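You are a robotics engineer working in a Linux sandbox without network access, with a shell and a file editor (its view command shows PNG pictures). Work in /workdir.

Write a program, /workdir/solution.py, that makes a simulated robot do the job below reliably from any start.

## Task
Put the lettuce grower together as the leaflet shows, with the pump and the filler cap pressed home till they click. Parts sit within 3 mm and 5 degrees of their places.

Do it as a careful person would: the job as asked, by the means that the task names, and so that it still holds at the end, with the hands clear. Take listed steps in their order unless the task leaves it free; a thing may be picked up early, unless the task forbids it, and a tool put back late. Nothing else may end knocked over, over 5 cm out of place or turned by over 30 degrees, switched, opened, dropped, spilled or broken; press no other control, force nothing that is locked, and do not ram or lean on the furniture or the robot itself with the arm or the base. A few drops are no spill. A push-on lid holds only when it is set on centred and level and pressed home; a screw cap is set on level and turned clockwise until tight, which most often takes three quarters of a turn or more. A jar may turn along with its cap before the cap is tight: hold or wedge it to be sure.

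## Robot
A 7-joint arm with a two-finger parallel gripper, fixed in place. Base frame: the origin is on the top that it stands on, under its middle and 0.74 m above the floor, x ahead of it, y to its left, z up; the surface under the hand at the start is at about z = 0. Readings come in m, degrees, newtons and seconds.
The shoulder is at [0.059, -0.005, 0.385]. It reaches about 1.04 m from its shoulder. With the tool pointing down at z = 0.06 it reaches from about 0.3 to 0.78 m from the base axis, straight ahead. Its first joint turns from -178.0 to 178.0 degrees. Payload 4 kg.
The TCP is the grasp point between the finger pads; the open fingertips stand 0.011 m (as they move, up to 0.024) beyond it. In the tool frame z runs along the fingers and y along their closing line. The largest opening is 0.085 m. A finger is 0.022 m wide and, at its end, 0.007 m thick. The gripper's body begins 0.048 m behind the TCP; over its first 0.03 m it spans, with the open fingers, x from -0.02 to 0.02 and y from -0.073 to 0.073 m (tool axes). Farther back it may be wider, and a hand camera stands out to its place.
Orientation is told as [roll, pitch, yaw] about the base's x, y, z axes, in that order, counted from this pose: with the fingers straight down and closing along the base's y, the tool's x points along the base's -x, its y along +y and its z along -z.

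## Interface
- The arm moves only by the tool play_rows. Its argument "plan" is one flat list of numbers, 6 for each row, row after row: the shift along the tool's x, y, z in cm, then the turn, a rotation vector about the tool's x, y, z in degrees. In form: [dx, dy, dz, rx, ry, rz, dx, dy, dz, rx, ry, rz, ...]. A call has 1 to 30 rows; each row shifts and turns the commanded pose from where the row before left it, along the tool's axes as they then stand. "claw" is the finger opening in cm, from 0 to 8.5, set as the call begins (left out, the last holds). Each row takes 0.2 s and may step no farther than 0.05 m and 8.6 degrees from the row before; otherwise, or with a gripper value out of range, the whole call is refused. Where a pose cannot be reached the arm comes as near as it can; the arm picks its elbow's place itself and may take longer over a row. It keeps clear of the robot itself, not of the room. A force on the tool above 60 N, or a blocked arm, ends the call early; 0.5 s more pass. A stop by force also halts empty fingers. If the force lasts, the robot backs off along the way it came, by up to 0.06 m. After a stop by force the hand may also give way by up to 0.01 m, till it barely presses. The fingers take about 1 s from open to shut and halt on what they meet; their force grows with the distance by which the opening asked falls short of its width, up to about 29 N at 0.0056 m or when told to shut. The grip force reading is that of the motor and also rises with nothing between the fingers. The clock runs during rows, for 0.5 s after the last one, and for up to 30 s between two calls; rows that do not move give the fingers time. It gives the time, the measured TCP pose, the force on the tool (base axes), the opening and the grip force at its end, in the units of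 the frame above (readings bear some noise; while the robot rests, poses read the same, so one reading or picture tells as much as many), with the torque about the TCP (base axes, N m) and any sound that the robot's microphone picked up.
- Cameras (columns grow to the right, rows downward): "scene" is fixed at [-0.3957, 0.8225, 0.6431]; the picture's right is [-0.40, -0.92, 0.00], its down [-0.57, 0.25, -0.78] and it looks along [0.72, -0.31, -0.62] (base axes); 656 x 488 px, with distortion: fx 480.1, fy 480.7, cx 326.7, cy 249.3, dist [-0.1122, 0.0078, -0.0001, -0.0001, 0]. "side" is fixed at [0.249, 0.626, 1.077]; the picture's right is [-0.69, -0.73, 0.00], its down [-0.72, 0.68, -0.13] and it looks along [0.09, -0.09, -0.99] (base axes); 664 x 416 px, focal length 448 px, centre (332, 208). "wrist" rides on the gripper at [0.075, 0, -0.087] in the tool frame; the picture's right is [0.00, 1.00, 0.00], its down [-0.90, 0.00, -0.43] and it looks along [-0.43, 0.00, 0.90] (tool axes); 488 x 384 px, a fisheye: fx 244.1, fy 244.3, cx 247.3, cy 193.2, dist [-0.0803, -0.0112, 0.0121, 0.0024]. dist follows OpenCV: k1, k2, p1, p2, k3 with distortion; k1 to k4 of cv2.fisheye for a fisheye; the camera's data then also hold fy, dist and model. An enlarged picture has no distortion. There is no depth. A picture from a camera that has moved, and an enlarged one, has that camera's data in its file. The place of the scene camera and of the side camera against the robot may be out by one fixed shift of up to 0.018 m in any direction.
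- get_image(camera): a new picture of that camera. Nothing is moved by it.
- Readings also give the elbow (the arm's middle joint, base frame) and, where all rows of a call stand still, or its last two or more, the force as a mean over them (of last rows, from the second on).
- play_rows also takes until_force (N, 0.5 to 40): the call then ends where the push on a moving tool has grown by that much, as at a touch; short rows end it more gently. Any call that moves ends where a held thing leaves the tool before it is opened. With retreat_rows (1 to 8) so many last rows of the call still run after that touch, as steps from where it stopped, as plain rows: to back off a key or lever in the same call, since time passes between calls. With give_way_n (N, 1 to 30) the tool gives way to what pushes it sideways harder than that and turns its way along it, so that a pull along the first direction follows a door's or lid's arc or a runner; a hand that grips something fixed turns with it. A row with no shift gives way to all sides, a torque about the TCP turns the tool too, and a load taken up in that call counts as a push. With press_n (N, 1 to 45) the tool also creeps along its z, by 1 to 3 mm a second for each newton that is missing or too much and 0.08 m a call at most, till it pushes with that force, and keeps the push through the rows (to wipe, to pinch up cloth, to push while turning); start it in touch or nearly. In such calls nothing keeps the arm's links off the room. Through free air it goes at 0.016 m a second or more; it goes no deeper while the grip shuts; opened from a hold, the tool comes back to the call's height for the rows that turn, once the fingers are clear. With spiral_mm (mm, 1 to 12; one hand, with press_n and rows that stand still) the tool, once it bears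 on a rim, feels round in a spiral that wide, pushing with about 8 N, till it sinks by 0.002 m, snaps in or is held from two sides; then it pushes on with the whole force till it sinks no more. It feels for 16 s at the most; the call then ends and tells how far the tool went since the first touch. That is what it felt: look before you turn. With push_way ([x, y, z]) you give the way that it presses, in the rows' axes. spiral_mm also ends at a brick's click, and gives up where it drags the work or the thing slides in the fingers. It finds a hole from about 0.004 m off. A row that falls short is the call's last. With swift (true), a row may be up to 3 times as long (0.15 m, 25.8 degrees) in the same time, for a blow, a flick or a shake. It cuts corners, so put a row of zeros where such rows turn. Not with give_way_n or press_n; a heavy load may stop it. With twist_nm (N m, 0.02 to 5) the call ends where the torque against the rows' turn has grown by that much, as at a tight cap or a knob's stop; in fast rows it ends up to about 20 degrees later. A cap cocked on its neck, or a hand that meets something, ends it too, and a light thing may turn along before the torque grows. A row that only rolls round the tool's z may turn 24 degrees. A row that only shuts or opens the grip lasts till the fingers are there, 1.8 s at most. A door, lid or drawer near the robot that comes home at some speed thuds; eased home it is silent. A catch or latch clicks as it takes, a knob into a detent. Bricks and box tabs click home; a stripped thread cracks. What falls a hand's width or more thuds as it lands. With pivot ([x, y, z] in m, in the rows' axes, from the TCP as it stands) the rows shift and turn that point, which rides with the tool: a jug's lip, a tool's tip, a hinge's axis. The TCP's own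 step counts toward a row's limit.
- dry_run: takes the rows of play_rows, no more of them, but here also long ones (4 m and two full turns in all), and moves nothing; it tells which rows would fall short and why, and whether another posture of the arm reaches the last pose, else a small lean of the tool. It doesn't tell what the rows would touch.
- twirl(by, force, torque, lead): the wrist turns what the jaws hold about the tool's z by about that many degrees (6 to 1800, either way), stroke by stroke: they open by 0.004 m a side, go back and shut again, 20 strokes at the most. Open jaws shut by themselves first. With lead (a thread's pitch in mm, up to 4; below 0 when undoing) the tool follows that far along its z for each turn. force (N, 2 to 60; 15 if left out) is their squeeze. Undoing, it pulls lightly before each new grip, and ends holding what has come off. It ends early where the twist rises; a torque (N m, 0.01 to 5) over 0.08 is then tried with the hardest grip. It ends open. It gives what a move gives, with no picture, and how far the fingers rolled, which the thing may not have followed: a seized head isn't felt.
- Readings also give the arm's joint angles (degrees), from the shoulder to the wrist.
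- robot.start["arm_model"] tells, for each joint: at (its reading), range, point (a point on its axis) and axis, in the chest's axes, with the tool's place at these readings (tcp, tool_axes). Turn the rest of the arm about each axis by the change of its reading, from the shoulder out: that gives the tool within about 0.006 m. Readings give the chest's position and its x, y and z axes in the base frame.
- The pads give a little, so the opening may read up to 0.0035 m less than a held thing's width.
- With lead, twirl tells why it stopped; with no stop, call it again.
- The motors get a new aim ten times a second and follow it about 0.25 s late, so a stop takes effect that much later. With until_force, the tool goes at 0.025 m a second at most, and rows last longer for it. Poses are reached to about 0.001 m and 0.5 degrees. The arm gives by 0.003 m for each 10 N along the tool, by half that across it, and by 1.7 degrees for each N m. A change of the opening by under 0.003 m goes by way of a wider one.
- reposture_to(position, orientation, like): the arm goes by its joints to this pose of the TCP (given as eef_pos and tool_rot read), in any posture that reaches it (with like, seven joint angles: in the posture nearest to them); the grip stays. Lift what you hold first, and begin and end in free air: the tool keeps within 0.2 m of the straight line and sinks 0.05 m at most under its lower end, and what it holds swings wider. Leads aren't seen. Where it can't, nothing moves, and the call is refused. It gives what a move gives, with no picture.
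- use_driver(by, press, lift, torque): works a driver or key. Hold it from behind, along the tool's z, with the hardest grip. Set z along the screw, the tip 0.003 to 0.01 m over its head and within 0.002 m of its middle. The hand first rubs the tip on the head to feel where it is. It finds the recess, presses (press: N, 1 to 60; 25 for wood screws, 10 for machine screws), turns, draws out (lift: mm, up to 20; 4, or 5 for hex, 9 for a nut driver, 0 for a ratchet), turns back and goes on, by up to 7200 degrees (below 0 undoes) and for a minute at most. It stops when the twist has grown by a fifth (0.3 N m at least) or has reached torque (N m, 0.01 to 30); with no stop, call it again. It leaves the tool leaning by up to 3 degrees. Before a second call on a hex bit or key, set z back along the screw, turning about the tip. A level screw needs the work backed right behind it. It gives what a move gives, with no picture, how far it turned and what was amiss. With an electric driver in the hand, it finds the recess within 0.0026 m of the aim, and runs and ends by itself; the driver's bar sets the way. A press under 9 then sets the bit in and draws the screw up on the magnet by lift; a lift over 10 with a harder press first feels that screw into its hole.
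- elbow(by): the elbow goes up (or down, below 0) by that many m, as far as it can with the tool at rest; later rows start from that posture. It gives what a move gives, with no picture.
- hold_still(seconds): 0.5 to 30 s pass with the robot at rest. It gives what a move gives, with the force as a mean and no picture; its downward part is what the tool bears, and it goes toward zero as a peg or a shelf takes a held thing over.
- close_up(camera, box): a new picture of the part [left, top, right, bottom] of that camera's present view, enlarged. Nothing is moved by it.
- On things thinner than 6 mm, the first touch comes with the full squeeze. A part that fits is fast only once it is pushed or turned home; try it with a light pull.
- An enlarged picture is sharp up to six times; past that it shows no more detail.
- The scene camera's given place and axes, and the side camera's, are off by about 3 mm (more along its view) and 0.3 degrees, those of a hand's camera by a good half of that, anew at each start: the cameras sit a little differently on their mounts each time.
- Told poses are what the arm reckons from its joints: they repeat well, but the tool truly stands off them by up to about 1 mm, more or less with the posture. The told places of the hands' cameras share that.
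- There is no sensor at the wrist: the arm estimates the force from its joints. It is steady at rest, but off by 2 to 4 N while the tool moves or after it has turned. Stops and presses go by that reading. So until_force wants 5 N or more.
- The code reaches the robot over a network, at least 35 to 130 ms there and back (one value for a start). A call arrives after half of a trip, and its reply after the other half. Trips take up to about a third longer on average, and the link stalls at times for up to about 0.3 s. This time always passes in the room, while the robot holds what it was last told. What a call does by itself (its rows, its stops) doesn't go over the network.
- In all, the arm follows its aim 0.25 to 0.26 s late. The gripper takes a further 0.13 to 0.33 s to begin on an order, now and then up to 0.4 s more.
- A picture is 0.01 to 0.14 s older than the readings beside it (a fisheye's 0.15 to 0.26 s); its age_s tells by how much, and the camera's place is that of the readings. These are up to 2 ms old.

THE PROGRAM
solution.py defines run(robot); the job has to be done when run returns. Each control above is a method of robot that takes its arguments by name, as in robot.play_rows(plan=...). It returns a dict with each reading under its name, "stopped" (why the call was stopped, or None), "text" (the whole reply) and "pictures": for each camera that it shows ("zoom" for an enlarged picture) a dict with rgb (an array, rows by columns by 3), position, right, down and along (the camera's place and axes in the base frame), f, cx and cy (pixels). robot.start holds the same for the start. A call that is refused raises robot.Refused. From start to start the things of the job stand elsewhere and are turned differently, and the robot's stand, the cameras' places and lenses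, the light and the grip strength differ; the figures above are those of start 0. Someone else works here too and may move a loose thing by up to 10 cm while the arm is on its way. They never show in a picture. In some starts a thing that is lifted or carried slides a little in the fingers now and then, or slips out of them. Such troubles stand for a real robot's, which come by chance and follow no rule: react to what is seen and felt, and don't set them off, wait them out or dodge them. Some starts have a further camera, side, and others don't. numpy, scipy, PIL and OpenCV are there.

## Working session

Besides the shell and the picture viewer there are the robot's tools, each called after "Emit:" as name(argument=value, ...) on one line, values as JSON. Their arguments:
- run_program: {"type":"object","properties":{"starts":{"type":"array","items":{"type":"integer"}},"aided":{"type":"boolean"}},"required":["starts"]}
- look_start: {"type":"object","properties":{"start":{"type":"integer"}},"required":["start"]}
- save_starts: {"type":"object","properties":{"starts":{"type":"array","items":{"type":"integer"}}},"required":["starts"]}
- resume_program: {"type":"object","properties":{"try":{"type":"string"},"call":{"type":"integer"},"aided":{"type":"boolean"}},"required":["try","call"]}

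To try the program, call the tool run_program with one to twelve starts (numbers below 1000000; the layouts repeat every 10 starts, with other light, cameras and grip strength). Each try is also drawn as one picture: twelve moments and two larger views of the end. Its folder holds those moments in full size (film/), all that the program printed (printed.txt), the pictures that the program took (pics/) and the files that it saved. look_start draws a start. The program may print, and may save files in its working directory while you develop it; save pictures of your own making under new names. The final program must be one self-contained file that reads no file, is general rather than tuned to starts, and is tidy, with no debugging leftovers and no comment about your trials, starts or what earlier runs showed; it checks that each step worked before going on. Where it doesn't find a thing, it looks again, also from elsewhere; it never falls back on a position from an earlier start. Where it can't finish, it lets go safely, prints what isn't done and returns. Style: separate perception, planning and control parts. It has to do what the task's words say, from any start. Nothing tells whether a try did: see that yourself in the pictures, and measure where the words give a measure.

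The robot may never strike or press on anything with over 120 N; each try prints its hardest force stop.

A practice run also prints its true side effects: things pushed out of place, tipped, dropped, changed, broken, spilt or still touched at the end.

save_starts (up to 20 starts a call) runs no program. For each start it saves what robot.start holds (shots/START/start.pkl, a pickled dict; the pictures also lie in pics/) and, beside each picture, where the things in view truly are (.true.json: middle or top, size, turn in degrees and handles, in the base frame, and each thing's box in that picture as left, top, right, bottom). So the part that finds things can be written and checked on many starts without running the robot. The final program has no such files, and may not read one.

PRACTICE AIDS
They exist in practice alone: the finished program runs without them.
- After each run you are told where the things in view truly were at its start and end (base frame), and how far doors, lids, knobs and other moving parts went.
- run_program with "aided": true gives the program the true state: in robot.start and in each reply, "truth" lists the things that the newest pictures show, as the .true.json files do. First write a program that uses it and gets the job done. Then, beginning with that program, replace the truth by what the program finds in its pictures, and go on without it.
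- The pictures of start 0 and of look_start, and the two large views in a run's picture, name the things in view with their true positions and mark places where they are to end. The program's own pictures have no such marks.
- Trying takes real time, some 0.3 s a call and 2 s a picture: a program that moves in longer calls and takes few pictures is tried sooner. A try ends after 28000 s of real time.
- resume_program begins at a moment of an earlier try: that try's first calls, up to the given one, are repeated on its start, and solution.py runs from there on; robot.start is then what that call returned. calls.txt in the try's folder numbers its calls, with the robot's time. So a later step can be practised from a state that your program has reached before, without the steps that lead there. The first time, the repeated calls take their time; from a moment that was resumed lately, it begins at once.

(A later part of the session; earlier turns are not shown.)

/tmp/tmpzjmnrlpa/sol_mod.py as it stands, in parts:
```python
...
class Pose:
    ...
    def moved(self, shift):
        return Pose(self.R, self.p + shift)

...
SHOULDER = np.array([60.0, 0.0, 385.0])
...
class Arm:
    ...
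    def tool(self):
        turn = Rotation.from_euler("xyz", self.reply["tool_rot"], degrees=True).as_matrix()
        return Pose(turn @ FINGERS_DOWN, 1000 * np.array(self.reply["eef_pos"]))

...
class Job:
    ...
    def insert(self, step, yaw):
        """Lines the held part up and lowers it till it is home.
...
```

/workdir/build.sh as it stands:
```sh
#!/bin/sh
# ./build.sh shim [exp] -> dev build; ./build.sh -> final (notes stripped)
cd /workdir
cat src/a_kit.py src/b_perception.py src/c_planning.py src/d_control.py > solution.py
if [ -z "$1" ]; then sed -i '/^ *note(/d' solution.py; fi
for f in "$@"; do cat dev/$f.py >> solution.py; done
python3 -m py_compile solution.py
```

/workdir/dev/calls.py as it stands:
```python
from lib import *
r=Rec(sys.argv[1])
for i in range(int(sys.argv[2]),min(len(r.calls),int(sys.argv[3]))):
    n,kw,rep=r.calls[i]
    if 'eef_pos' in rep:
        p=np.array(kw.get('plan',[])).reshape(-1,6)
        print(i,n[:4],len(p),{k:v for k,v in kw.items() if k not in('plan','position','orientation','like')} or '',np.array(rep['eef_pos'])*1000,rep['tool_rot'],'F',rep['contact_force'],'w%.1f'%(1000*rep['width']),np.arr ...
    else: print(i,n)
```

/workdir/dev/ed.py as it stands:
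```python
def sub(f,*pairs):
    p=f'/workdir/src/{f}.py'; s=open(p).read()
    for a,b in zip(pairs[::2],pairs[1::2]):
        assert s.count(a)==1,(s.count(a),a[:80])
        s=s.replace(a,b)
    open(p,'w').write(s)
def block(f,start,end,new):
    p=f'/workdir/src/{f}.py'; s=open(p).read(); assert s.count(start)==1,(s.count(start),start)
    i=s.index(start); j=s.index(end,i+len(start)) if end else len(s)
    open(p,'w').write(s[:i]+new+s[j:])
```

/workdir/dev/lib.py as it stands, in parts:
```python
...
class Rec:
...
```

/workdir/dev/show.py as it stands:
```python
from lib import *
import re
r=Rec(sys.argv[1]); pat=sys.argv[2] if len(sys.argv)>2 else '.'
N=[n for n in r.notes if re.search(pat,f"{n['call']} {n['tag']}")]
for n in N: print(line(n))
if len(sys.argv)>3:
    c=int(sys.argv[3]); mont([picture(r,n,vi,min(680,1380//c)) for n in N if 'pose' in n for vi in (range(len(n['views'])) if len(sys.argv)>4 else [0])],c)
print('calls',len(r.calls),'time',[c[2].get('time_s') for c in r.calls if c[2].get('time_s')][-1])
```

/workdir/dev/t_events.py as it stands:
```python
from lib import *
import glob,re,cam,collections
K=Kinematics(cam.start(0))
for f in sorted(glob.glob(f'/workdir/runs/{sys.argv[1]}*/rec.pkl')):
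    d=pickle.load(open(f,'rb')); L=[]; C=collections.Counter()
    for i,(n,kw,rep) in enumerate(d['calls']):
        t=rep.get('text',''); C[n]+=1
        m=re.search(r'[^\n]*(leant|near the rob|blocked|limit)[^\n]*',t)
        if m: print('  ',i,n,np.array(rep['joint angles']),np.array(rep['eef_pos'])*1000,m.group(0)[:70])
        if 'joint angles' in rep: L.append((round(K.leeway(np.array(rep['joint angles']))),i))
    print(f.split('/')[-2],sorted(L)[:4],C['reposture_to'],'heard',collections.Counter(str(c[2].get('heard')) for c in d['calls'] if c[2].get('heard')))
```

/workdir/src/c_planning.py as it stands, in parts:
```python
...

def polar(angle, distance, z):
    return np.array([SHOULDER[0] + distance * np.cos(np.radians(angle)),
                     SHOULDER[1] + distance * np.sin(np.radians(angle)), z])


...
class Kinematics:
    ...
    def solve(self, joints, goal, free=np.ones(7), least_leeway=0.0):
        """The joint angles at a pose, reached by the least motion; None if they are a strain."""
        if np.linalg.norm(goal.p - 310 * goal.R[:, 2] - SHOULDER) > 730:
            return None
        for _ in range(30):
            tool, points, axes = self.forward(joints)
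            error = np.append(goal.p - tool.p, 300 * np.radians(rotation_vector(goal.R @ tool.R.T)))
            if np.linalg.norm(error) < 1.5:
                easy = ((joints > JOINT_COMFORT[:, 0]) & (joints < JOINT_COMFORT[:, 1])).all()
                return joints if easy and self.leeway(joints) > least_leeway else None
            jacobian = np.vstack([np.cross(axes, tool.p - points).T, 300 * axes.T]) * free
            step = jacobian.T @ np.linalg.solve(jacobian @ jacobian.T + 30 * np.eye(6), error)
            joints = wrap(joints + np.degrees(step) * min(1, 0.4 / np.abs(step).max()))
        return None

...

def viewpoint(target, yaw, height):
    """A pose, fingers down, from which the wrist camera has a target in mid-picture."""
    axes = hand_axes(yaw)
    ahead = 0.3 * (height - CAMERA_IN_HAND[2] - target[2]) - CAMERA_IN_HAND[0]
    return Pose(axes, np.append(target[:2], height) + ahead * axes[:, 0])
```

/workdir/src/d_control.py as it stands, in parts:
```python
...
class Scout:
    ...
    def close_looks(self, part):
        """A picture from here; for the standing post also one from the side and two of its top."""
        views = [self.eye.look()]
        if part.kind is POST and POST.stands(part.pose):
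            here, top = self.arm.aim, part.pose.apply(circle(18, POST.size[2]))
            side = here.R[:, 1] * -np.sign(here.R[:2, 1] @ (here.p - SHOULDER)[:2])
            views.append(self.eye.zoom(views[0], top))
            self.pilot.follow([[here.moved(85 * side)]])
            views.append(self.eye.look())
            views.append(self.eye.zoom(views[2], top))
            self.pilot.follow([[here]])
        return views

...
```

View /workdir/runs/060_start24121/film.png

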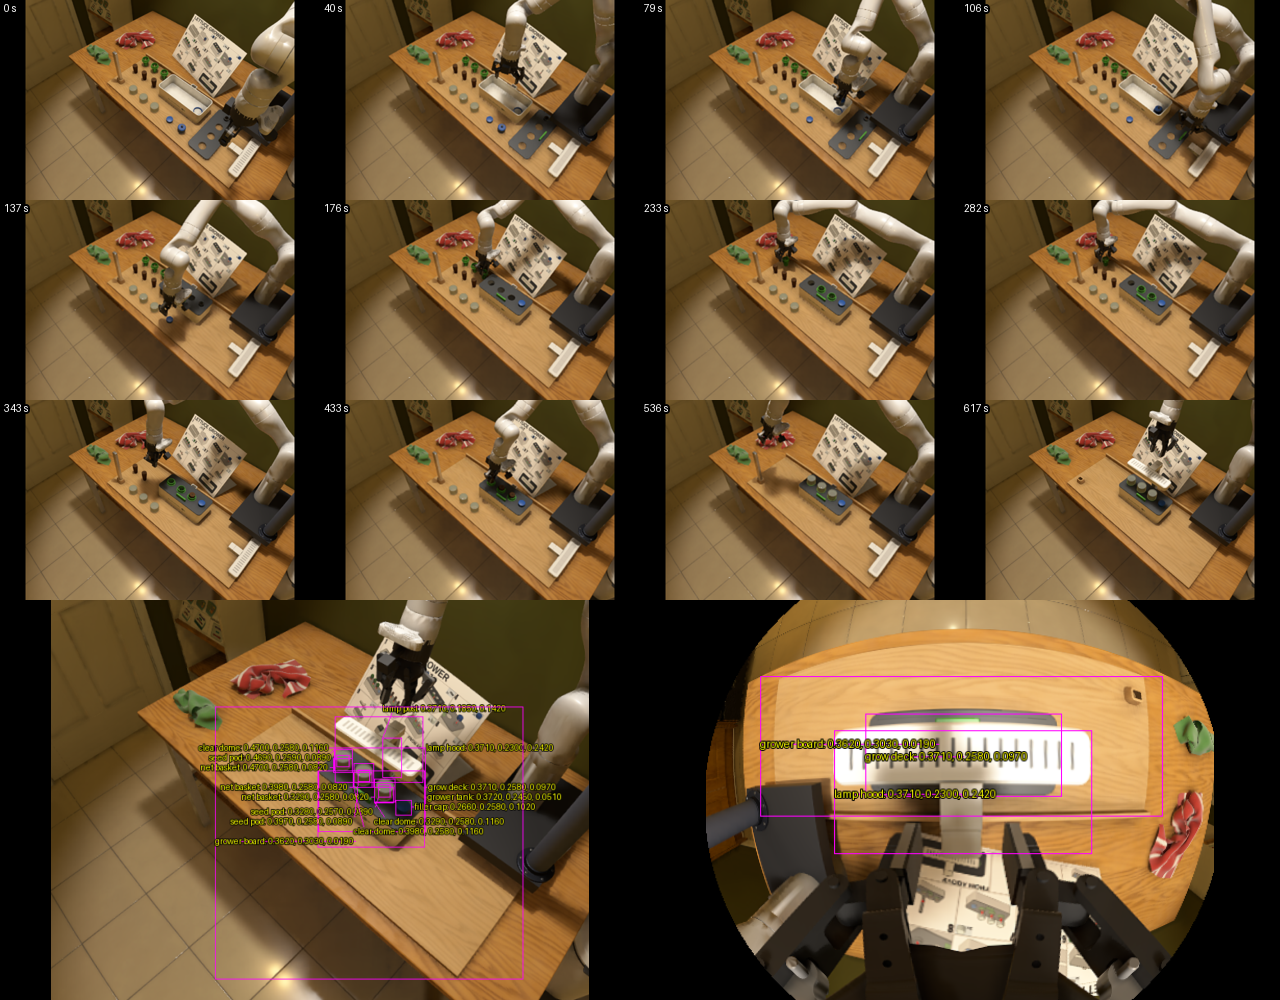

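```bash
cd /workdir/dev; python3 calls.py 060_start75 318 334 j | cut -c1-200; python3 - <<'E'
from lib import *
r=Rec('060_start75')
for i in range(320,330):
    n,kw,rep=r.calls[i]
    if n=='reposture_to': print(i,{k:np.round(v,2) for k,v in kw.items()},rep['text'][-300:])
E
```

```text
318 play 30 {'until_force': 7} [361.3 183.2 226.1] [0.1, -25.1, -0.4] F [-0.3, -0.3, 0.6] w16.0 [ 15  21 -40 138  77  34  59]  
319 play 6 {'until_force': 7} [361.6 183.4 222.1] [0.1, -25.1, -0.5] F [0.8, -0.5, 1.4] w16.0 [ 15  22 -40 138  79  34  57]  stopped in row 5: the force on the tool chang
320 play 1 {'claw': 2.4} [361.6 183.5 222.1] [0.1, -25.1, -0.4] F [0.8, -0.1, 0.4] w24.0 [ 15  22 -40 138  79  34  57]  
321 play 4  [360.8 184.6 296.9] [0.1, -25.1, -0.4] F [1.2, 0.3, -0.2] w24.0 [-11  13 -66 130  54  42  86]  
322 get_image
323 close_up
324 play 4  [360.8  99.  297. ] [0.0, -25.1, -0.4] F [0.6, 0.3, -0.4] w24.0 [-42  -4 -67 138  19  22 138]  
325 get_image
326 close_up
327 play 4  [361.4 184.1 296.6] [0.0, -25.1, -0.4] F [1.1, -1.6, -0.4] w24.0 [ -77  -12 -111  130    8   25  137]  
328 play 4  [383.9 198.  350.2] [0.0, -25.1, -0.4] F [0.2, -0.7, -0.6] w24.0 [ -72   -9 -107  120   11   37  136]  
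329 repo 0  [-16.7 372.1 349.8] [0.1, 10.1, -1.4] F [1.0, 0.0, -1.2] w24.0 [ 57  18 -47 103   4  62  75]  
330 play 1  [-16.6 372.2 349.8] [0.1, 10.1, -1.4] F [1.1, 0.1, -1.3] w24.0 [ 57  18 -47 103   4  62  75]  
331 play 13 {'claw': 5.8} [ -3.  304.2 123. ] [0.0, 9.8, -1.8] F [1.8, -0.1, -2.1] w58.0 [ 73  37 -26 133  24  13  61]  
332 play 6 {'until_force': 12} [ -3. 304.  99.] [0.0, 9.8, -1.8] F [0.4, 0.1, 1.6] w58.0 [ 76  41 -21 133  26   8  60]  
333 play 1  [ -3.  304.3  99.2] [0.0, 9.8, -1.8] F [0.3, 0.2, 1.6] w58.0 [ 76  41 -21 133  26   8  60]  
329 {'position': array([-0. ,  0.4,  0.3]), 'orientation': array([ 0. , 10. , -1.5]), 'like': array([ 58.4,  17.7, -45. , 103.2,   3. ,  61.9,  75.4])} , 10.1, -1.4]
contact_force: [1.0, 0.0, -1.2]
wrist_torque: [0.07, 0.01, -0.23]
width: 0.024
finger_force: 0.2
joint angles: [56.8, 18.2, -47.1, 103.1, 3.9, 61.8, 74.6]
elbow: [0.136, 0.1018, 0.7859]
chest position: [0.0, 0.0002, 0.385]
chest axes: [[1.0, 0.0, 0.0], [0.0, 1.0, 0.0], [0.0, 0.0, 1.0]]
```

```bash
cd /workdir; python3 - <<'E'
import sys; sys.path.insert(0,'dev')
from ed import *
sub('c_planning','''def polar(angle, distance, z):
''','''def wrist_reach(tool):
    """How far the wrist is from the shoulder at a pose of the tool."""
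    return np.linalg.norm(tool.p - 310 * tool.R[:, 2] - SHOULDER)


def polar(angle, distance, z):
''','''        if np.linalg.norm(goal.p - 310 * goal.R[:, 2] - SHOULDER) > 730:
''','''        if wrist_reach(goal) > 730:
''','''def viewpoint(target, yaw, height):
''','''def sidestep(tool, distance):
    """A pose beside the tool, on the side where the arm is neither folded up nor stretched out."""
    return min((tool.moved(side * distance * tool.R[:, 1]) for side in (-1, 1)),
               key=lambda pose: abs(wrist_reach(pose) - 520))


def viewpoint(target, yaw, height):
''')
sub('d_control','''            side = here.R[:, 1] * -np.sign(here.R[:2, 1] @ (here.p - SHOULDER)[:2])
''','','''here.moved(85 * side)''','sidestep(here, 85)')
E
./build.sh shim
```

```text
(no output)
```

Emit:
run_program(starts=[35133,36139,37135,38140,39136,40142])

```text
start 35133: the program ran to its end; ended at 535 s after 323 calls; force stops 0; side effects: none; picture: runs/061_start35133/film.png
truly, at the start (base frame, m): grow deck middle [0.138, 0.298, 0.027], turned -90.0 degrees; net basket middle [0.572, 0.203, 0.04], turned -180.0 degrees; seed pod middle [0.567, 0.293, 0.043], turned -180.0 degrees; clear dome middle [0.452, 0.403, 0.031], turned -180.0 degrees; net basket middle [0.652, 0.203, 0.04], turned -180.0 degrees; seed pod middle [0.647, 0.293, 0.043], turned -180.0 degrees; clear dome middle [0.537, 0.403, 0.031], turned -180.0 degrees; net basket middle [0.732, 0.203, 0.04], turned -180.0 degrees; seed pod middle [0.727, 0.293, 0.043], turned -180.0 degrees; clear dome middle [0.622, 0.403, 0.031], turned -180.0 degrees; lamp post middle [0.737, 0.403, 0.122], turned -180.0 degrees; lamp hood middle [-0.011, 0.303, 0.024], turned -90.0 degrees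; water pump middle [0.267, 0.398, 0.036], turned -180.0 degrees; filler cap middle [0.347, 0.398, 0.02], turned -180.0 degrees; grower leaflet middle [0.457, -0.038, 0.133], turned 163.0 degrees; grower tank middle [0.372, 0.245, 0.051], turned -180.0 degrees
truly, at the end (base frame, m): grow deck middle [0.372, 0.258, 0.097], turned 180.0 degrees; net basket middle [0.331, 0.258, 0.082], turned 180.0 degrees; seed pod middle [0.331, 0.259, 0.089], turned 180.0 degrees; clear dome middle [0.331, 0.258, 0.116], turned -180.0 degrees; net basket middle [0.4, 0.258, 0.082], turned 180.0 degrees; seed pod middle [0.4, 0.257, 0.089], turned -179.0 degrees; clear dome middle [0.401, 0.258, 0.116], turned 180.0 degrees; net basket middle [0.471, 0.258, 0.082], turned -180.0 degrees; seed pod middle [0.472, 0.257, 0.089], turned -179.0 degrees; clear dome middle [0.472, 0.258, 0.116], turned -180.0 degrees; lamp post middle [0.372, 0.184, 0.142], turned -180.0 degrees; lamp hood middle [0.372, 0.229, 0.242], turned -180.0 degrees; water pump middle [0.274, 0.258, 0.044], turned -180.0 degrees; filler cap middle [0.267, 0.258, 0.102], turned 180.0 degrees; grower tank middle [0.372, 0.245, 0.051], turned -180.0 degrees; grower board middle [0.362, 0.303, 0.019], turned -180.0 degrees
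The grower is put together.

start 36139: the program ran to its end; ended at 579 s after 354 calls; force stops 0; side effects: none; picture: runs/061_start36139/film.png
truly, at the start (base frame, m): grow deck middle [0.088, 0.448, 0.027], turned -90.0 degrees; net basket middle [0.522, 0.353, 0.04], turned -180.0 degrees; seed pod middle [0.517, 0.443, 0.043], turned -180.0 degrees; clear dome middle [0.402, 0.553, 0.031], turned -180.0 degrees; net basket middle [0.602, 0.353, 0.04], turned -180.0 degrees; seed pod middle [0.597, 0.443, 0.043], turned -180.0 degrees; clear dome middle [0.487, 0.553, 0.031], turned -180.0 degrees; net basket middle [0.682, 0.353, 0.04], turned -180.0 degrees; seed pod middle [0.677, 0.443, 0.043], turned -180.0 degrees; clear dome middle [0.572, 0.553, 0.031], turned -180.0 degrees; lamp post middle [0.687, 0.553, 0.122], turned -180.0 degrees; lamp hood middle [-0.062, 0.453, 0.024], turned -90.0 degrees; water pump middle [0.217, 0.548, 0.036], turned -180.0 degrees; filler cap middle [0.297, 0.548, 0.02], turned -180.0 degrees; grower tank middle [0.322, 0.395, 0.051], turned -180.0 degrees; grower board middle [0.312, 0.453, 0.019], turned -180.0 degrees
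truly, at the end (base frame, m): grow deck middle [0.323, 0.408, 0.097], turned 180.0 degrees; net basket middle [0.281, 0.408, 0.082], turned 179.0 degrees; seed pod middle [0.281, 0.408, 0.089], turned 180.0 degrees; clear dome middle [0.281, 0.407, 0.116], turned 179.0 degrees; net basket middle [0.351, 0.408, 0.082], turned 153.0 degrees; seed pod middle [0.349, 0.408, 0.089], turned -180.0 degrees; clear dome middle [0.352, 0.408, 0.116], turned -180.0 degrees; net basket middle [0.421, 0.408, 0.082], turned 179.0 degrees; seed pod middle [0.42, 0.408, 0.089], turned 179.0 degrees; clear dome middle [0.422, 0.408, 0.116], turned 179.0 degrees; lamp post middle [0.322, 0.334, 0.142], turned -180.0 degrees; lamp hood middle [0.322, 0.379, 0.242], turned -180.0 degrees; water pump middle [0.224, 0.408, 0.044], turned -180.0 degrees; filler cap middle [0.218, 0.408, 0.102], turned 179.0 degrees; grower tank middle [0.322, 0.395, 0.051], turned -180.0 degrees; grower board middle [0.312, 0.453, 0.019], turned -180.0 degrees
118 Setback with the basket: the basket has left the fingers
The grower is put together.

start 37135: the program ran to its end; ended at 1762 s after 555 calls; force stops 0; side effects: none; picture: runs/061_start37135/film.png
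truly, at the start (base frame, m): grow deck middle [0.138, 0.298, 0.027], turned -90.0 degrees; net basket middle [0.572, 0.203, 0.04], turned -180.0 degrees; seed pod middle [0.567, 0.293, 0.043], turned -180.0 degrees; clear dome middle [0.452, 0.403, 0.031], turned -180.0 degrees; net basket middle [0.652, 0.203, 0.04], turned -180.0 degrees; seed pod middle [0.647, 0.293, 0.043], turned -180.0 degrees; clear dome middle [0.537, 0.403, 0.031], turned -180.0 degrees; net basket middle [0.732, 0.203, 0.04], turned -180.0 degrees; seed pod middle [0.727, 0.293, 0.043], turned -180.0 degrees; clear dome middle [0.622, 0.403, 0.031], turned -180.0 degrees; lamp post middle [0.737, 0.403, 0.122], turned -180.0 degrees; lamp hood middle [-0.012, 0.303, 0.024], turned -90.0 degrees; water pump middle [0.267, 0.398, 0.036], turned -180.0 degrees; filler cap middle [0.347, 0.398, 0.02], turned -180.0 degrees; grower leaflet middle [0.463, -0.058, 0.133], turned 177.0 degrees; grower tank middle [0.372, 0.245, 0.051], turned -180.0 degrees
truly, at the end (base frame, m): grow deck middle [0.144, 0.418, 0.035], turned -114.0 degrees; net basket middle [0.572, 0.203, 0.04], turned -180.0 degrees; seed pod middle [0.567, 0.293, 0.043], turned -180.0 degrees; clear dome middle [0.452, 0.403, 0.031], turned -180.0 degrees; net basket middle [0.652, 0.203, 0.04], turned -180.0 degrees; seed pod middle [0.647, 0.293, 0.043], turned -180.0 degrees; clear dome middle [0.537, 0.403, 0.031], turned -180.0 degrees; net basket middle [0.732, 0.203, 0.04], turned -180.0 degrees; seed pod middle [0.727, 0.293, 0.043], turned -180.0 degrees; clear dome middle [0.622, 0.403, 0.031], turned -180.0 degrees; lamp post middle [0.737, 0.403, 0.122], turned -180.0 degrees; lamp hood middle [-0.012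, 0.303, 0.024], turned -90.0 degrees; water pump middle [0.274, 0.258, 0.044], turned -180.0 degrees; filler cap middle [0.347, 0.398, 0.02], turned -180.0 degrees
59 Setback with the deck: the deck has left the fingers
203 Setback with the deck: no loose deck is to be seen
272 Setback with the deck: no loose deck is to be seen
336 Setback with the deck: no loose deck is to be seen
415 Setback with the deck: no loose deck is to be seen
488 Setback with the deck: no loose deck is to be seen
551 Setback with the deck: no loose deck is to be seen
Not fitted: deck, filler cap, basket, basket, basket, pod, pod, pod, dome, dome, dome, post, hood

start 38140: the program ran to its end; ended at 544 s after 324 calls; force stops 0; side effects: none; picture: runs/061_start38140/film.png
truly, at the start (base frame, m): grow deck middle [0.088, 0.448, 0.027], turned -90.0 degrees; net basket middle [0.522, 0.353, 0.04], turned -180.0 degrees; seed pod middle [0.517, 0.443, 0.043], turned -180.0 degrees; clear dome middle [0.402, 0.553, 0.031], turned -180.0 degrees; net basket middle [0.602, 0.353, 0.04], turned -180.0 degrees; seed pod middle [0.597, 0.443, 0.043], turned -180.0 degrees; clear dome middle [0.487, 0.553, 0.031], turned -180.0 degrees; net basket middle [0.682, 0.353, 0.04], turned -180.0 degrees; seed pod middle [0.677, 0.443, 0.043], turned -180.0 degrees; clear dome middle [0.572, 0.553, 0.031], turned -180.0 degrees; lamp post middle [0.687, 0.553, 0.122], turned -180.0 degrees; lamp hood middle [-0.062, 0.453, 0.024], turned -90.0 degrees; water pump middle [0.217, 0.548, 0.036], turned -180.0 degrees; filler cap middle [0.297, 0.548, 0.02], turned -180.0 degrees; grower tank middle [0.322, 0.395, 0.051], turned -180.0 degrees; grower board middle [0.312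, 0.453, 0.019], turned -180.0 degrees
truly, at the end (base frame, m): grow deck middle [0.322, 0.409, 0.097], turned -180.0 degrees; net basket middle [0.28, 0.409, 0.082], turned -180.0 degrees; seed pod middle [0.279, 0.409, 0.089], turned -180.0 degrees; clear dome middle [0.28, 0.409, 0.116], turned 180.0 degrees; net basket middle [0.35, 0.409, 0.082], turned 180.0 degrees; seed pod middle [0.351, 0.409, 0.089], turned 178.0 degrees; clear dome middle [0.351, 0.408, 0.116], turned 180.0 degrees; net basket middle [0.42, 0.409, 0.082], turned 180.0 degrees; seed pod middle [0.419, 0.408, 0.089], turned 180.0 degrees; clear dome middle [0.421, 0.409, 0.116], turned 180.0 degrees; lamp post middle [0.322, 0.334, 0.142], turned -180.0 degrees; lamp hood middle [0.322, 0.38, 0.242], turned -180.0 degrees; water pump middle [0.224, 0.408, 0.044], turned -180.0 degrees; filler cap middle [0.217, 0.409, 0.102], turned 180.0 degrees; grower tank middle [0.322, 0.395, 0.051], turned -180.0 degrees; grower board middle [0.312, 0.453, 0.019], turned -180.0 degrees
The grower is put together.

start 39136: the program ran to its end; ended at 668 s after 393 calls; force stops 0; side effects: none; picture: runs/061_start39136/film.png
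truly, at the start (base frame, m): grow deck middle [0.138, 0.298, 0.027], turned -90.0 degrees; net basket middle [0.572, 0.203, 0.04], turned -180.0 degrees; seed pod middle [0.567, 0.293, 0.043], turned -180.0 degrees; clear dome middle [0.452, 0.403, 0.031], turned -180.0 degrees; net basket middle [0.652, 0.203, 0.04], turned -180.0 degrees; seed pod middle [0.647, 0.293, 0.043], turned -180.0 degrees; clear dome middle [0.537, 0.403, 0.031], turned -180.0 degrees; net basket middle [0.732, 0.203, 0.04], turned -180.0 degrees; seed pod middle [0.727, 0.293, 0.043], turned -180.0 degrees; clear dome middle [0.622, 0.403, 0.031], turned -180.0 degrees; lamp post middle [0.737, 0.403, 0.122], turned -180.0 degrees; lamp hood middle [-0.012, 0.303, 0.024], turned -90.0 degrees; water pump middle [0.267, 0.398, 0.036], turned -180.0 degrees; filler cap middle [0.347, 0.398, 0.02], turned -180.0 degrees
truly, at the end (base frame, m): grow deck middle [0.373, 0.258, 0.097], turned -180.0 degrees; net basket middle [0.331, 0.258, 0.082], turned -180.0 degrees; seed pod middle [0.33, 0.259, 0.089], turned 180.0 degrees; clear dome middle [0.331, 0.259, 0.116], turned -180.0 degrees; net basket middle [0.4, 0.259, 0.082], turned 172.0 degrees; seed pod middle [0.4, 0.259, 0.089], turned 180.0 degrees; clear dome middle [0.401, 0.259, 0.116], turned 180.0 degrees; net basket middle [0.471, 0.258, 0.082], turned -180.0 degrees; seed pod middle [0.472, 0.257, 0.089], turned 156.0 degrees; clear dome middle [0.471, 0.258, 0.116], turned 180.0 degrees; lamp post middle [0.372, 0.184, 0.142], turned -180.0 degrees; lamp hood middle [0.372, 0.229, 0.242], turned -180.0 degrees; water pump middle [0.274, 0.258, 0.044], turned -173.0 degrees; filler cap middle [0.268, 0.258, 0.102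], turned -179.0 degrees; grower tank middle [0.372, 0.245, 0.051], turned -180.0 degrees; grower board middle [0.362, 0.303, 0.019], turned -180.0 degrees
191 Setback with the pod: the pod has left the fingers
The grower is put together.

start 40142: the program ran to its end; ended at 556 s after 339 calls; force stops 0; side effects: none; picture: runs/061_start40142/film.png
truly, at the start (base frame, m): grow deck middle [0.088, 0.448, 0.027], turned -90.0 degrees; net basket middle [0.522, 0.353, 0.04], turned -180.0 degrees; seed pod middle [0.517, 0.443, 0.043], turned -180.0 degrees; clear dome middle [0.402, 0.553, 0.031], turned -180.0 degrees; net basket middle [0.602, 0.353, 0.04], turned -180.0 degrees; seed pod middle [0.597, 0.443, 0.043], turned -180.0 degrees; clear dome middle [0.487, 0.553, 0.031], turned -180.0 degrees; net basket middle [0.682, 0.353, 0.04], turned -180.0 degrees; seed pod middle [0.677, 0.443, 0.043], turned -180.0 degrees; clear dome middle [0.572, 0.553, 0.031], turned -180.0 degrees; lamp post middle [0.687, 0.553, 0.122], turned -180.0 degrees; lamp hood middle [-0.062, 0.453, 0.024], turned -90.0 degrees; water pump middle [0.217, 0.548, 0.036], turned -180.0 degrees; filler cap middle [0.297, 0.548, 0.02], turned -180.0 degrees; grower leaflet middle [0.386, 0.108, 0.133], turned 167.0 degrees; grower tank middle [0.322, 0.395, 0.051], turned -180.0 degrees
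truly, at the end (base frame, m): grow deck middle [0.322, 0.408, 0.097], turned 180.0 degrees; net basket middle [0.281, 0.408, 0.082], turned -179.0 degrees; seed pod middle [0.28, 0.408, 0.089], turned -180.0 degrees; clear dome middle [0.282, 0.408, 0.116], turned -180.0 degrees; net basket middle [0.35, 0.408, 0.082], turned 175.0 degrees; seed pod middle [0.35, 0.408, 0.089], turned 180.0 degrees; clear dome middle [0.351, 0.408, 0.116], turned 180.0 degrees; net basket middle [0.421, 0.408, 0.082], turned 179.0 degrees; seed pod middle [0.419, 0.408, 0.089], turned 179.0 degrees; clear dome middle [0.421, 0.408, 0.116], turned -179.0 degrees; lamp post middle [0.322, 0.334, 0.142], turned 180.0 degrees; lamp hood middle [0.321, 0.38, 0.242], turned 180.0 degrees; water pump middle [0.224, 0.408, 0.044], turned 180.0 degrees; filler cap middle [0.217, 0.409, 0.102], turned 180.0 degrees; grower tank middle [0.322, 0.395, 0.051], turned 180.0 degrees; grower board middle [0.312, 0.453, 0.019], turned -180.0 degrees
The grower is put together.
```

```bash
cd /workdir/dev; python3 t_events.py 061; python3 calls.py 061_start37135 50 66 j | cut -c1-200; python3 show.py 061_start37135 'deck|event' 4 | head -50 | cut -c1-160; ls ../runs/061_start37135/film
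```

```text
061_start35133 [(15, 297), (15, 298), (35, 306), (35, 307)] 1 heard Counter({'snap': 2})
061_start36139 [(6, 9), (6, 11), (7, 10), (28, 314)] 4 heard Counter({'snap': 2, 'thud': 1})
061_start37135 [(-1, 521), (4, 366), (4, 367), (8, 76)] 17 heard Counter({'snap': 1})
061_start38140 [(8, 9), (9, 10), (9, 11), (23, 284)] 1 heard Counter({'snap': 2})
061_start39136 [(11, 245), (11, 246), (11, 247), (12, 241)] 2 heard Counter({'snap': 2, 'thud': 1})
061_start40142 [(6, 297), (6, 298), (15, 299), (20, 309)] 1 heard Counter({'snap': 2})
50 get_image
51 play 3  [ 94.8 289.4 109. ] [-0.1, 0.0, 90.1] F [-0.6, -0.8, 1.7] w31.5 [ 42  56 -62 134  80  48 106]  
52 play 3  [ 94.7 290.6 110. ] [-0.1, 0.0, 89.6] F [-0.2, -1.8, 2.9] w31.5 [ 42  56 -62 134  80  48 106]  
53 play 3  [ 94.4 290.  109.6] [-0.1, 0.0, 90.1] F [0.1, -1.5, 2.0] w31.5 [ 42  56 -62 134  80  48 106]  
54 play 13 {'until_force': 9} [ 94.6 289.9  49.3] [-0.1, 0.1, 90.1] F [-0.8, -0.9, 1.0] w31.5 [ 46  65 -54 134  96  47  96]  
55 play 1  [ 94.8 290.   49.5] [-0.1, 0.0, 90.1] F [-1.3, -0.4, 1.2] w31.5 [ 46  65 -54 134  96  47  96]  
56 get_image
57 play 1 {'claw': 0.0} [ 94.8 289.9  49.4] [-0.1, 0.1, 90.1] F [-1.4, -0.4, 1.8] w8.0 [ 46  65 -54 134  96  47  96]  
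58 play 24  [239.9 422.8 161.7] [-0.3, 0.2, 37.9] F [1.2, -1.5, 2.9] w0.0 [ 33  54 -58 101  54  58 105]  stopped in row 19: the held thing left the to
59 get_image
60 get_image
61 play 1  [237.1 423.2 161.7] [-0.1, 0.3, 38.4] F [1.8, -0.8, 2.2] w0.0 [ 33  54 -58 101  54  58 105]  
62 play 1 {'claw': 0.5} [237.1 423.2 161.7] [-0.1, 0.3, 38.4] F [1.3, -0.8, 2.3] w6.1 [ 33  54 -58 101  54  58 105]  
63 play 3  [233.8 423.6 201.7] [-0.1, 0.4, 38.9] F [-0.5, -1.4, 2.2] w6.1 [ 32  51 -62  99  50  62 108]  
64 play 6  [234.4 423.5 350.3] [-0.1, 0.4, 39.0] F [-1.1, -0.1, 1.0] w6.1 [ 29  41 -71  86  39  81 117]  
65 play 1 {'claw': 8.5} [234.4 423.6 350.1] [-0.1, 0.4, 39.0] F [-1.6, -0.3, 2.0] w84.7 [ 29  41 -71  86  39  81 117]  
  13 survey deck       s0.78 f0.68 v0.82 at [139.  299.3  12. ] y-90.9
  21 survey deck       s0.82 f0.76 v0.82 at [137.4 298.2  12. ] y-90.6
  39 event: play_rows heard=snap stopped=stopped in row 15: the force on the tool changed by as much as was asked; the commanded pose now lies on the row's line
  51 refind deck       s0.76 f0.52 v0.79 at [137.7 297.   12. ] y-90.1
  57 between deck      s0.83 f0.45 v0.54 at [138.3 297.3  12. ] y-90.4
  59 event: play_rows heard=None stopped=stopped in row 19: the held thing left the tool; the commanded pose is now the measured one w=0.0 at=[0.2399, 0.4228, 0
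  70 guess deck        s0.61 f0.46 v0.98 at [142.6 415.3  12. ] y-115.2
  74 found deck        s0.37 f0.26 v0.98 at [142.4 413.6  12. ] y-114.5
  74 guess deck        s0.39 f0.32 v0.56 at [-27.3 153.9  12. ] y3.5
  81 found deck        s0.29 f0.21 v0.89 at [ 25. 145.  12.] y-0.4
  81 guess deck        s0.39 f0.30 v0.56 at [-27.4 153.9  12. ] y3.6
  85 found deck        s0.28 f0.25 v0.90 at [ 10.  144.1  12. ] y-0.2
  94 guess deck        s0.14 f0.08 v0.71 at [ 88.7 272.2  12. ] y-105.7
  98 found deck        s0.11 f0.05 v0.97 at [ 95.8 264.1  12. ] y71.6
  98 guess deck        s0.09 f0.07 v0.66 at [227.9 303.   16. ] y-86.0
 102 found deck        s0.07 f0.03 v0.81 at [228.2 284.8  16. ] y-82.2
 102 guess deck        s0.36 f0.36 v0.35 at [  0.9 118.    0. ] y-0.0
 106 found deck        s0.28 f0.24 v0.91 at [ 16.7 100.8   0. ] y-0.2
 119 guess deck        s0.27 f0.22 v0.40 at [ 50.6 117.4   0. ] y-9.7
 126 found deck        s0.13 f0.11 v0.84 at [ 74.  128.7   0. ] y-8.2
 126 guess deck        s0.26 f0.18 v0.41 at [-61.  154.4  12. ] y-177.6
 136 found deck        s0.28 f0.21 v0.87 at [-80.2 152.   12. ] y-176.5
 140 guess deck        s0.63 f0.52 v0.98 at [142.8 415.2  12. ] y-115.2
 144 found deck        s0.38 f0.23 v0.98 at [142.3 414.5  12. ] y-115.2
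 144 guess deck        s0.35 f0.28 v0.55 at [-27.8 148.3  12. ] y4.0
 148 found deck        s0.28 f0.23 v0.92 at [  6. 149.  12.] y-3.2
 148 guess deck        s0.35 f0.28 v0.55 at [-27.8 148.5  12. ] y3.9
 152 found deck        s0.42 f0.16 v0.77 at [  4.1 153.   64.6] y0.6
 161 guess deck        s0.14 f0.10 v0.66 at [ 90.9 266.4  12. ] y79.1
 165 found deck        s0.11 f0.07 v0.97 at [ 87.8 236.4  12. ] y-107.8
 165 guess deck        s0.17 f0.04 v0.47 at [278.3 281.5  16. ] y88.4
 169 found deck        s0.16 f0.07 v0.82 at [225.7 284.5  16. ] y-88.8
 169 guess deck        s0.35 f0.36 v0.36 at [  1.1 119.    0. ] y-0.1
 173 found deck        s0.27 f0.22 v0.91 at [ 11.9 101.3   0. ] y-0.8
 186 guess deck        s0.31 f0.27 v0.41 at [ 58.6 107.5   0. ] y-3.6
 193 found deck        s0.14 f0.10 v0.83 at [ 53.6 122.4   0. ] y-0.4
 193 guess deck        s0.29 f0.18 v0.42 at [-41.1 154.7  12. ] y-177.4
 203 found deck        s0.29 f0.17 v0.86 at [-41.4 144.2  12. ] y2.0
 209 guess deck        s0.60 f0.49 v0.99 at [143.1 415.4  12. ] y-115.1
 213 found deck        s0.38 f0.25 v0.98 at [142.  413.8  12. ] y-115.0
 213 guess deck        s0.38 f0.27 v0.55 at [-25.3 147.3  12. ] y0.4
 217 found deck        s0.27 f0.24 v0.88 at [  9.7 144.5  12. ] y-179.9
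 217 guess deck        s0.37 f0.30 v0.55 at [-25.4 147.   12. ] y0.6
 221 found deck        s0.43 f0.16 v0.77 at [ 26.6 152.7  61.5] y-0.5
 230 guess deck        s0.12 f0.07 v0.66 at [ 94.2 267.9  12. ] y77.3
 234 found deck        s0.11 f0.05 v0.97 at [ 96.1 264.3  12. ] y72.1
 234 guess deck        s0.40 f0.44 v0.36 at [  1.9 118.2   0. ] y-0.1
 238 found deck        s0.27 f0.18 v0.92 at [13.  99.5  0. ] y-179.2
 238 guess deck        s0.08 f0.06 v0.70 at [228.9 314.8  16. ] y-90.5
 242 found deck        s0.09 f0.04 v0.80 at [235.7 283.2  16. ] y-83.5
00_0s.png
01_77s.png
02_117s.png
03_212s.png
04_321s.png
05_533s.png
06_713s.png
07_1050s.png
08_1173s.png
09_1463s.png
10_1639s.png
11_1762s.pngException ignored on flushing sys.stdout:
BrokenPipeError: [Errno 32] Broken pipe
```

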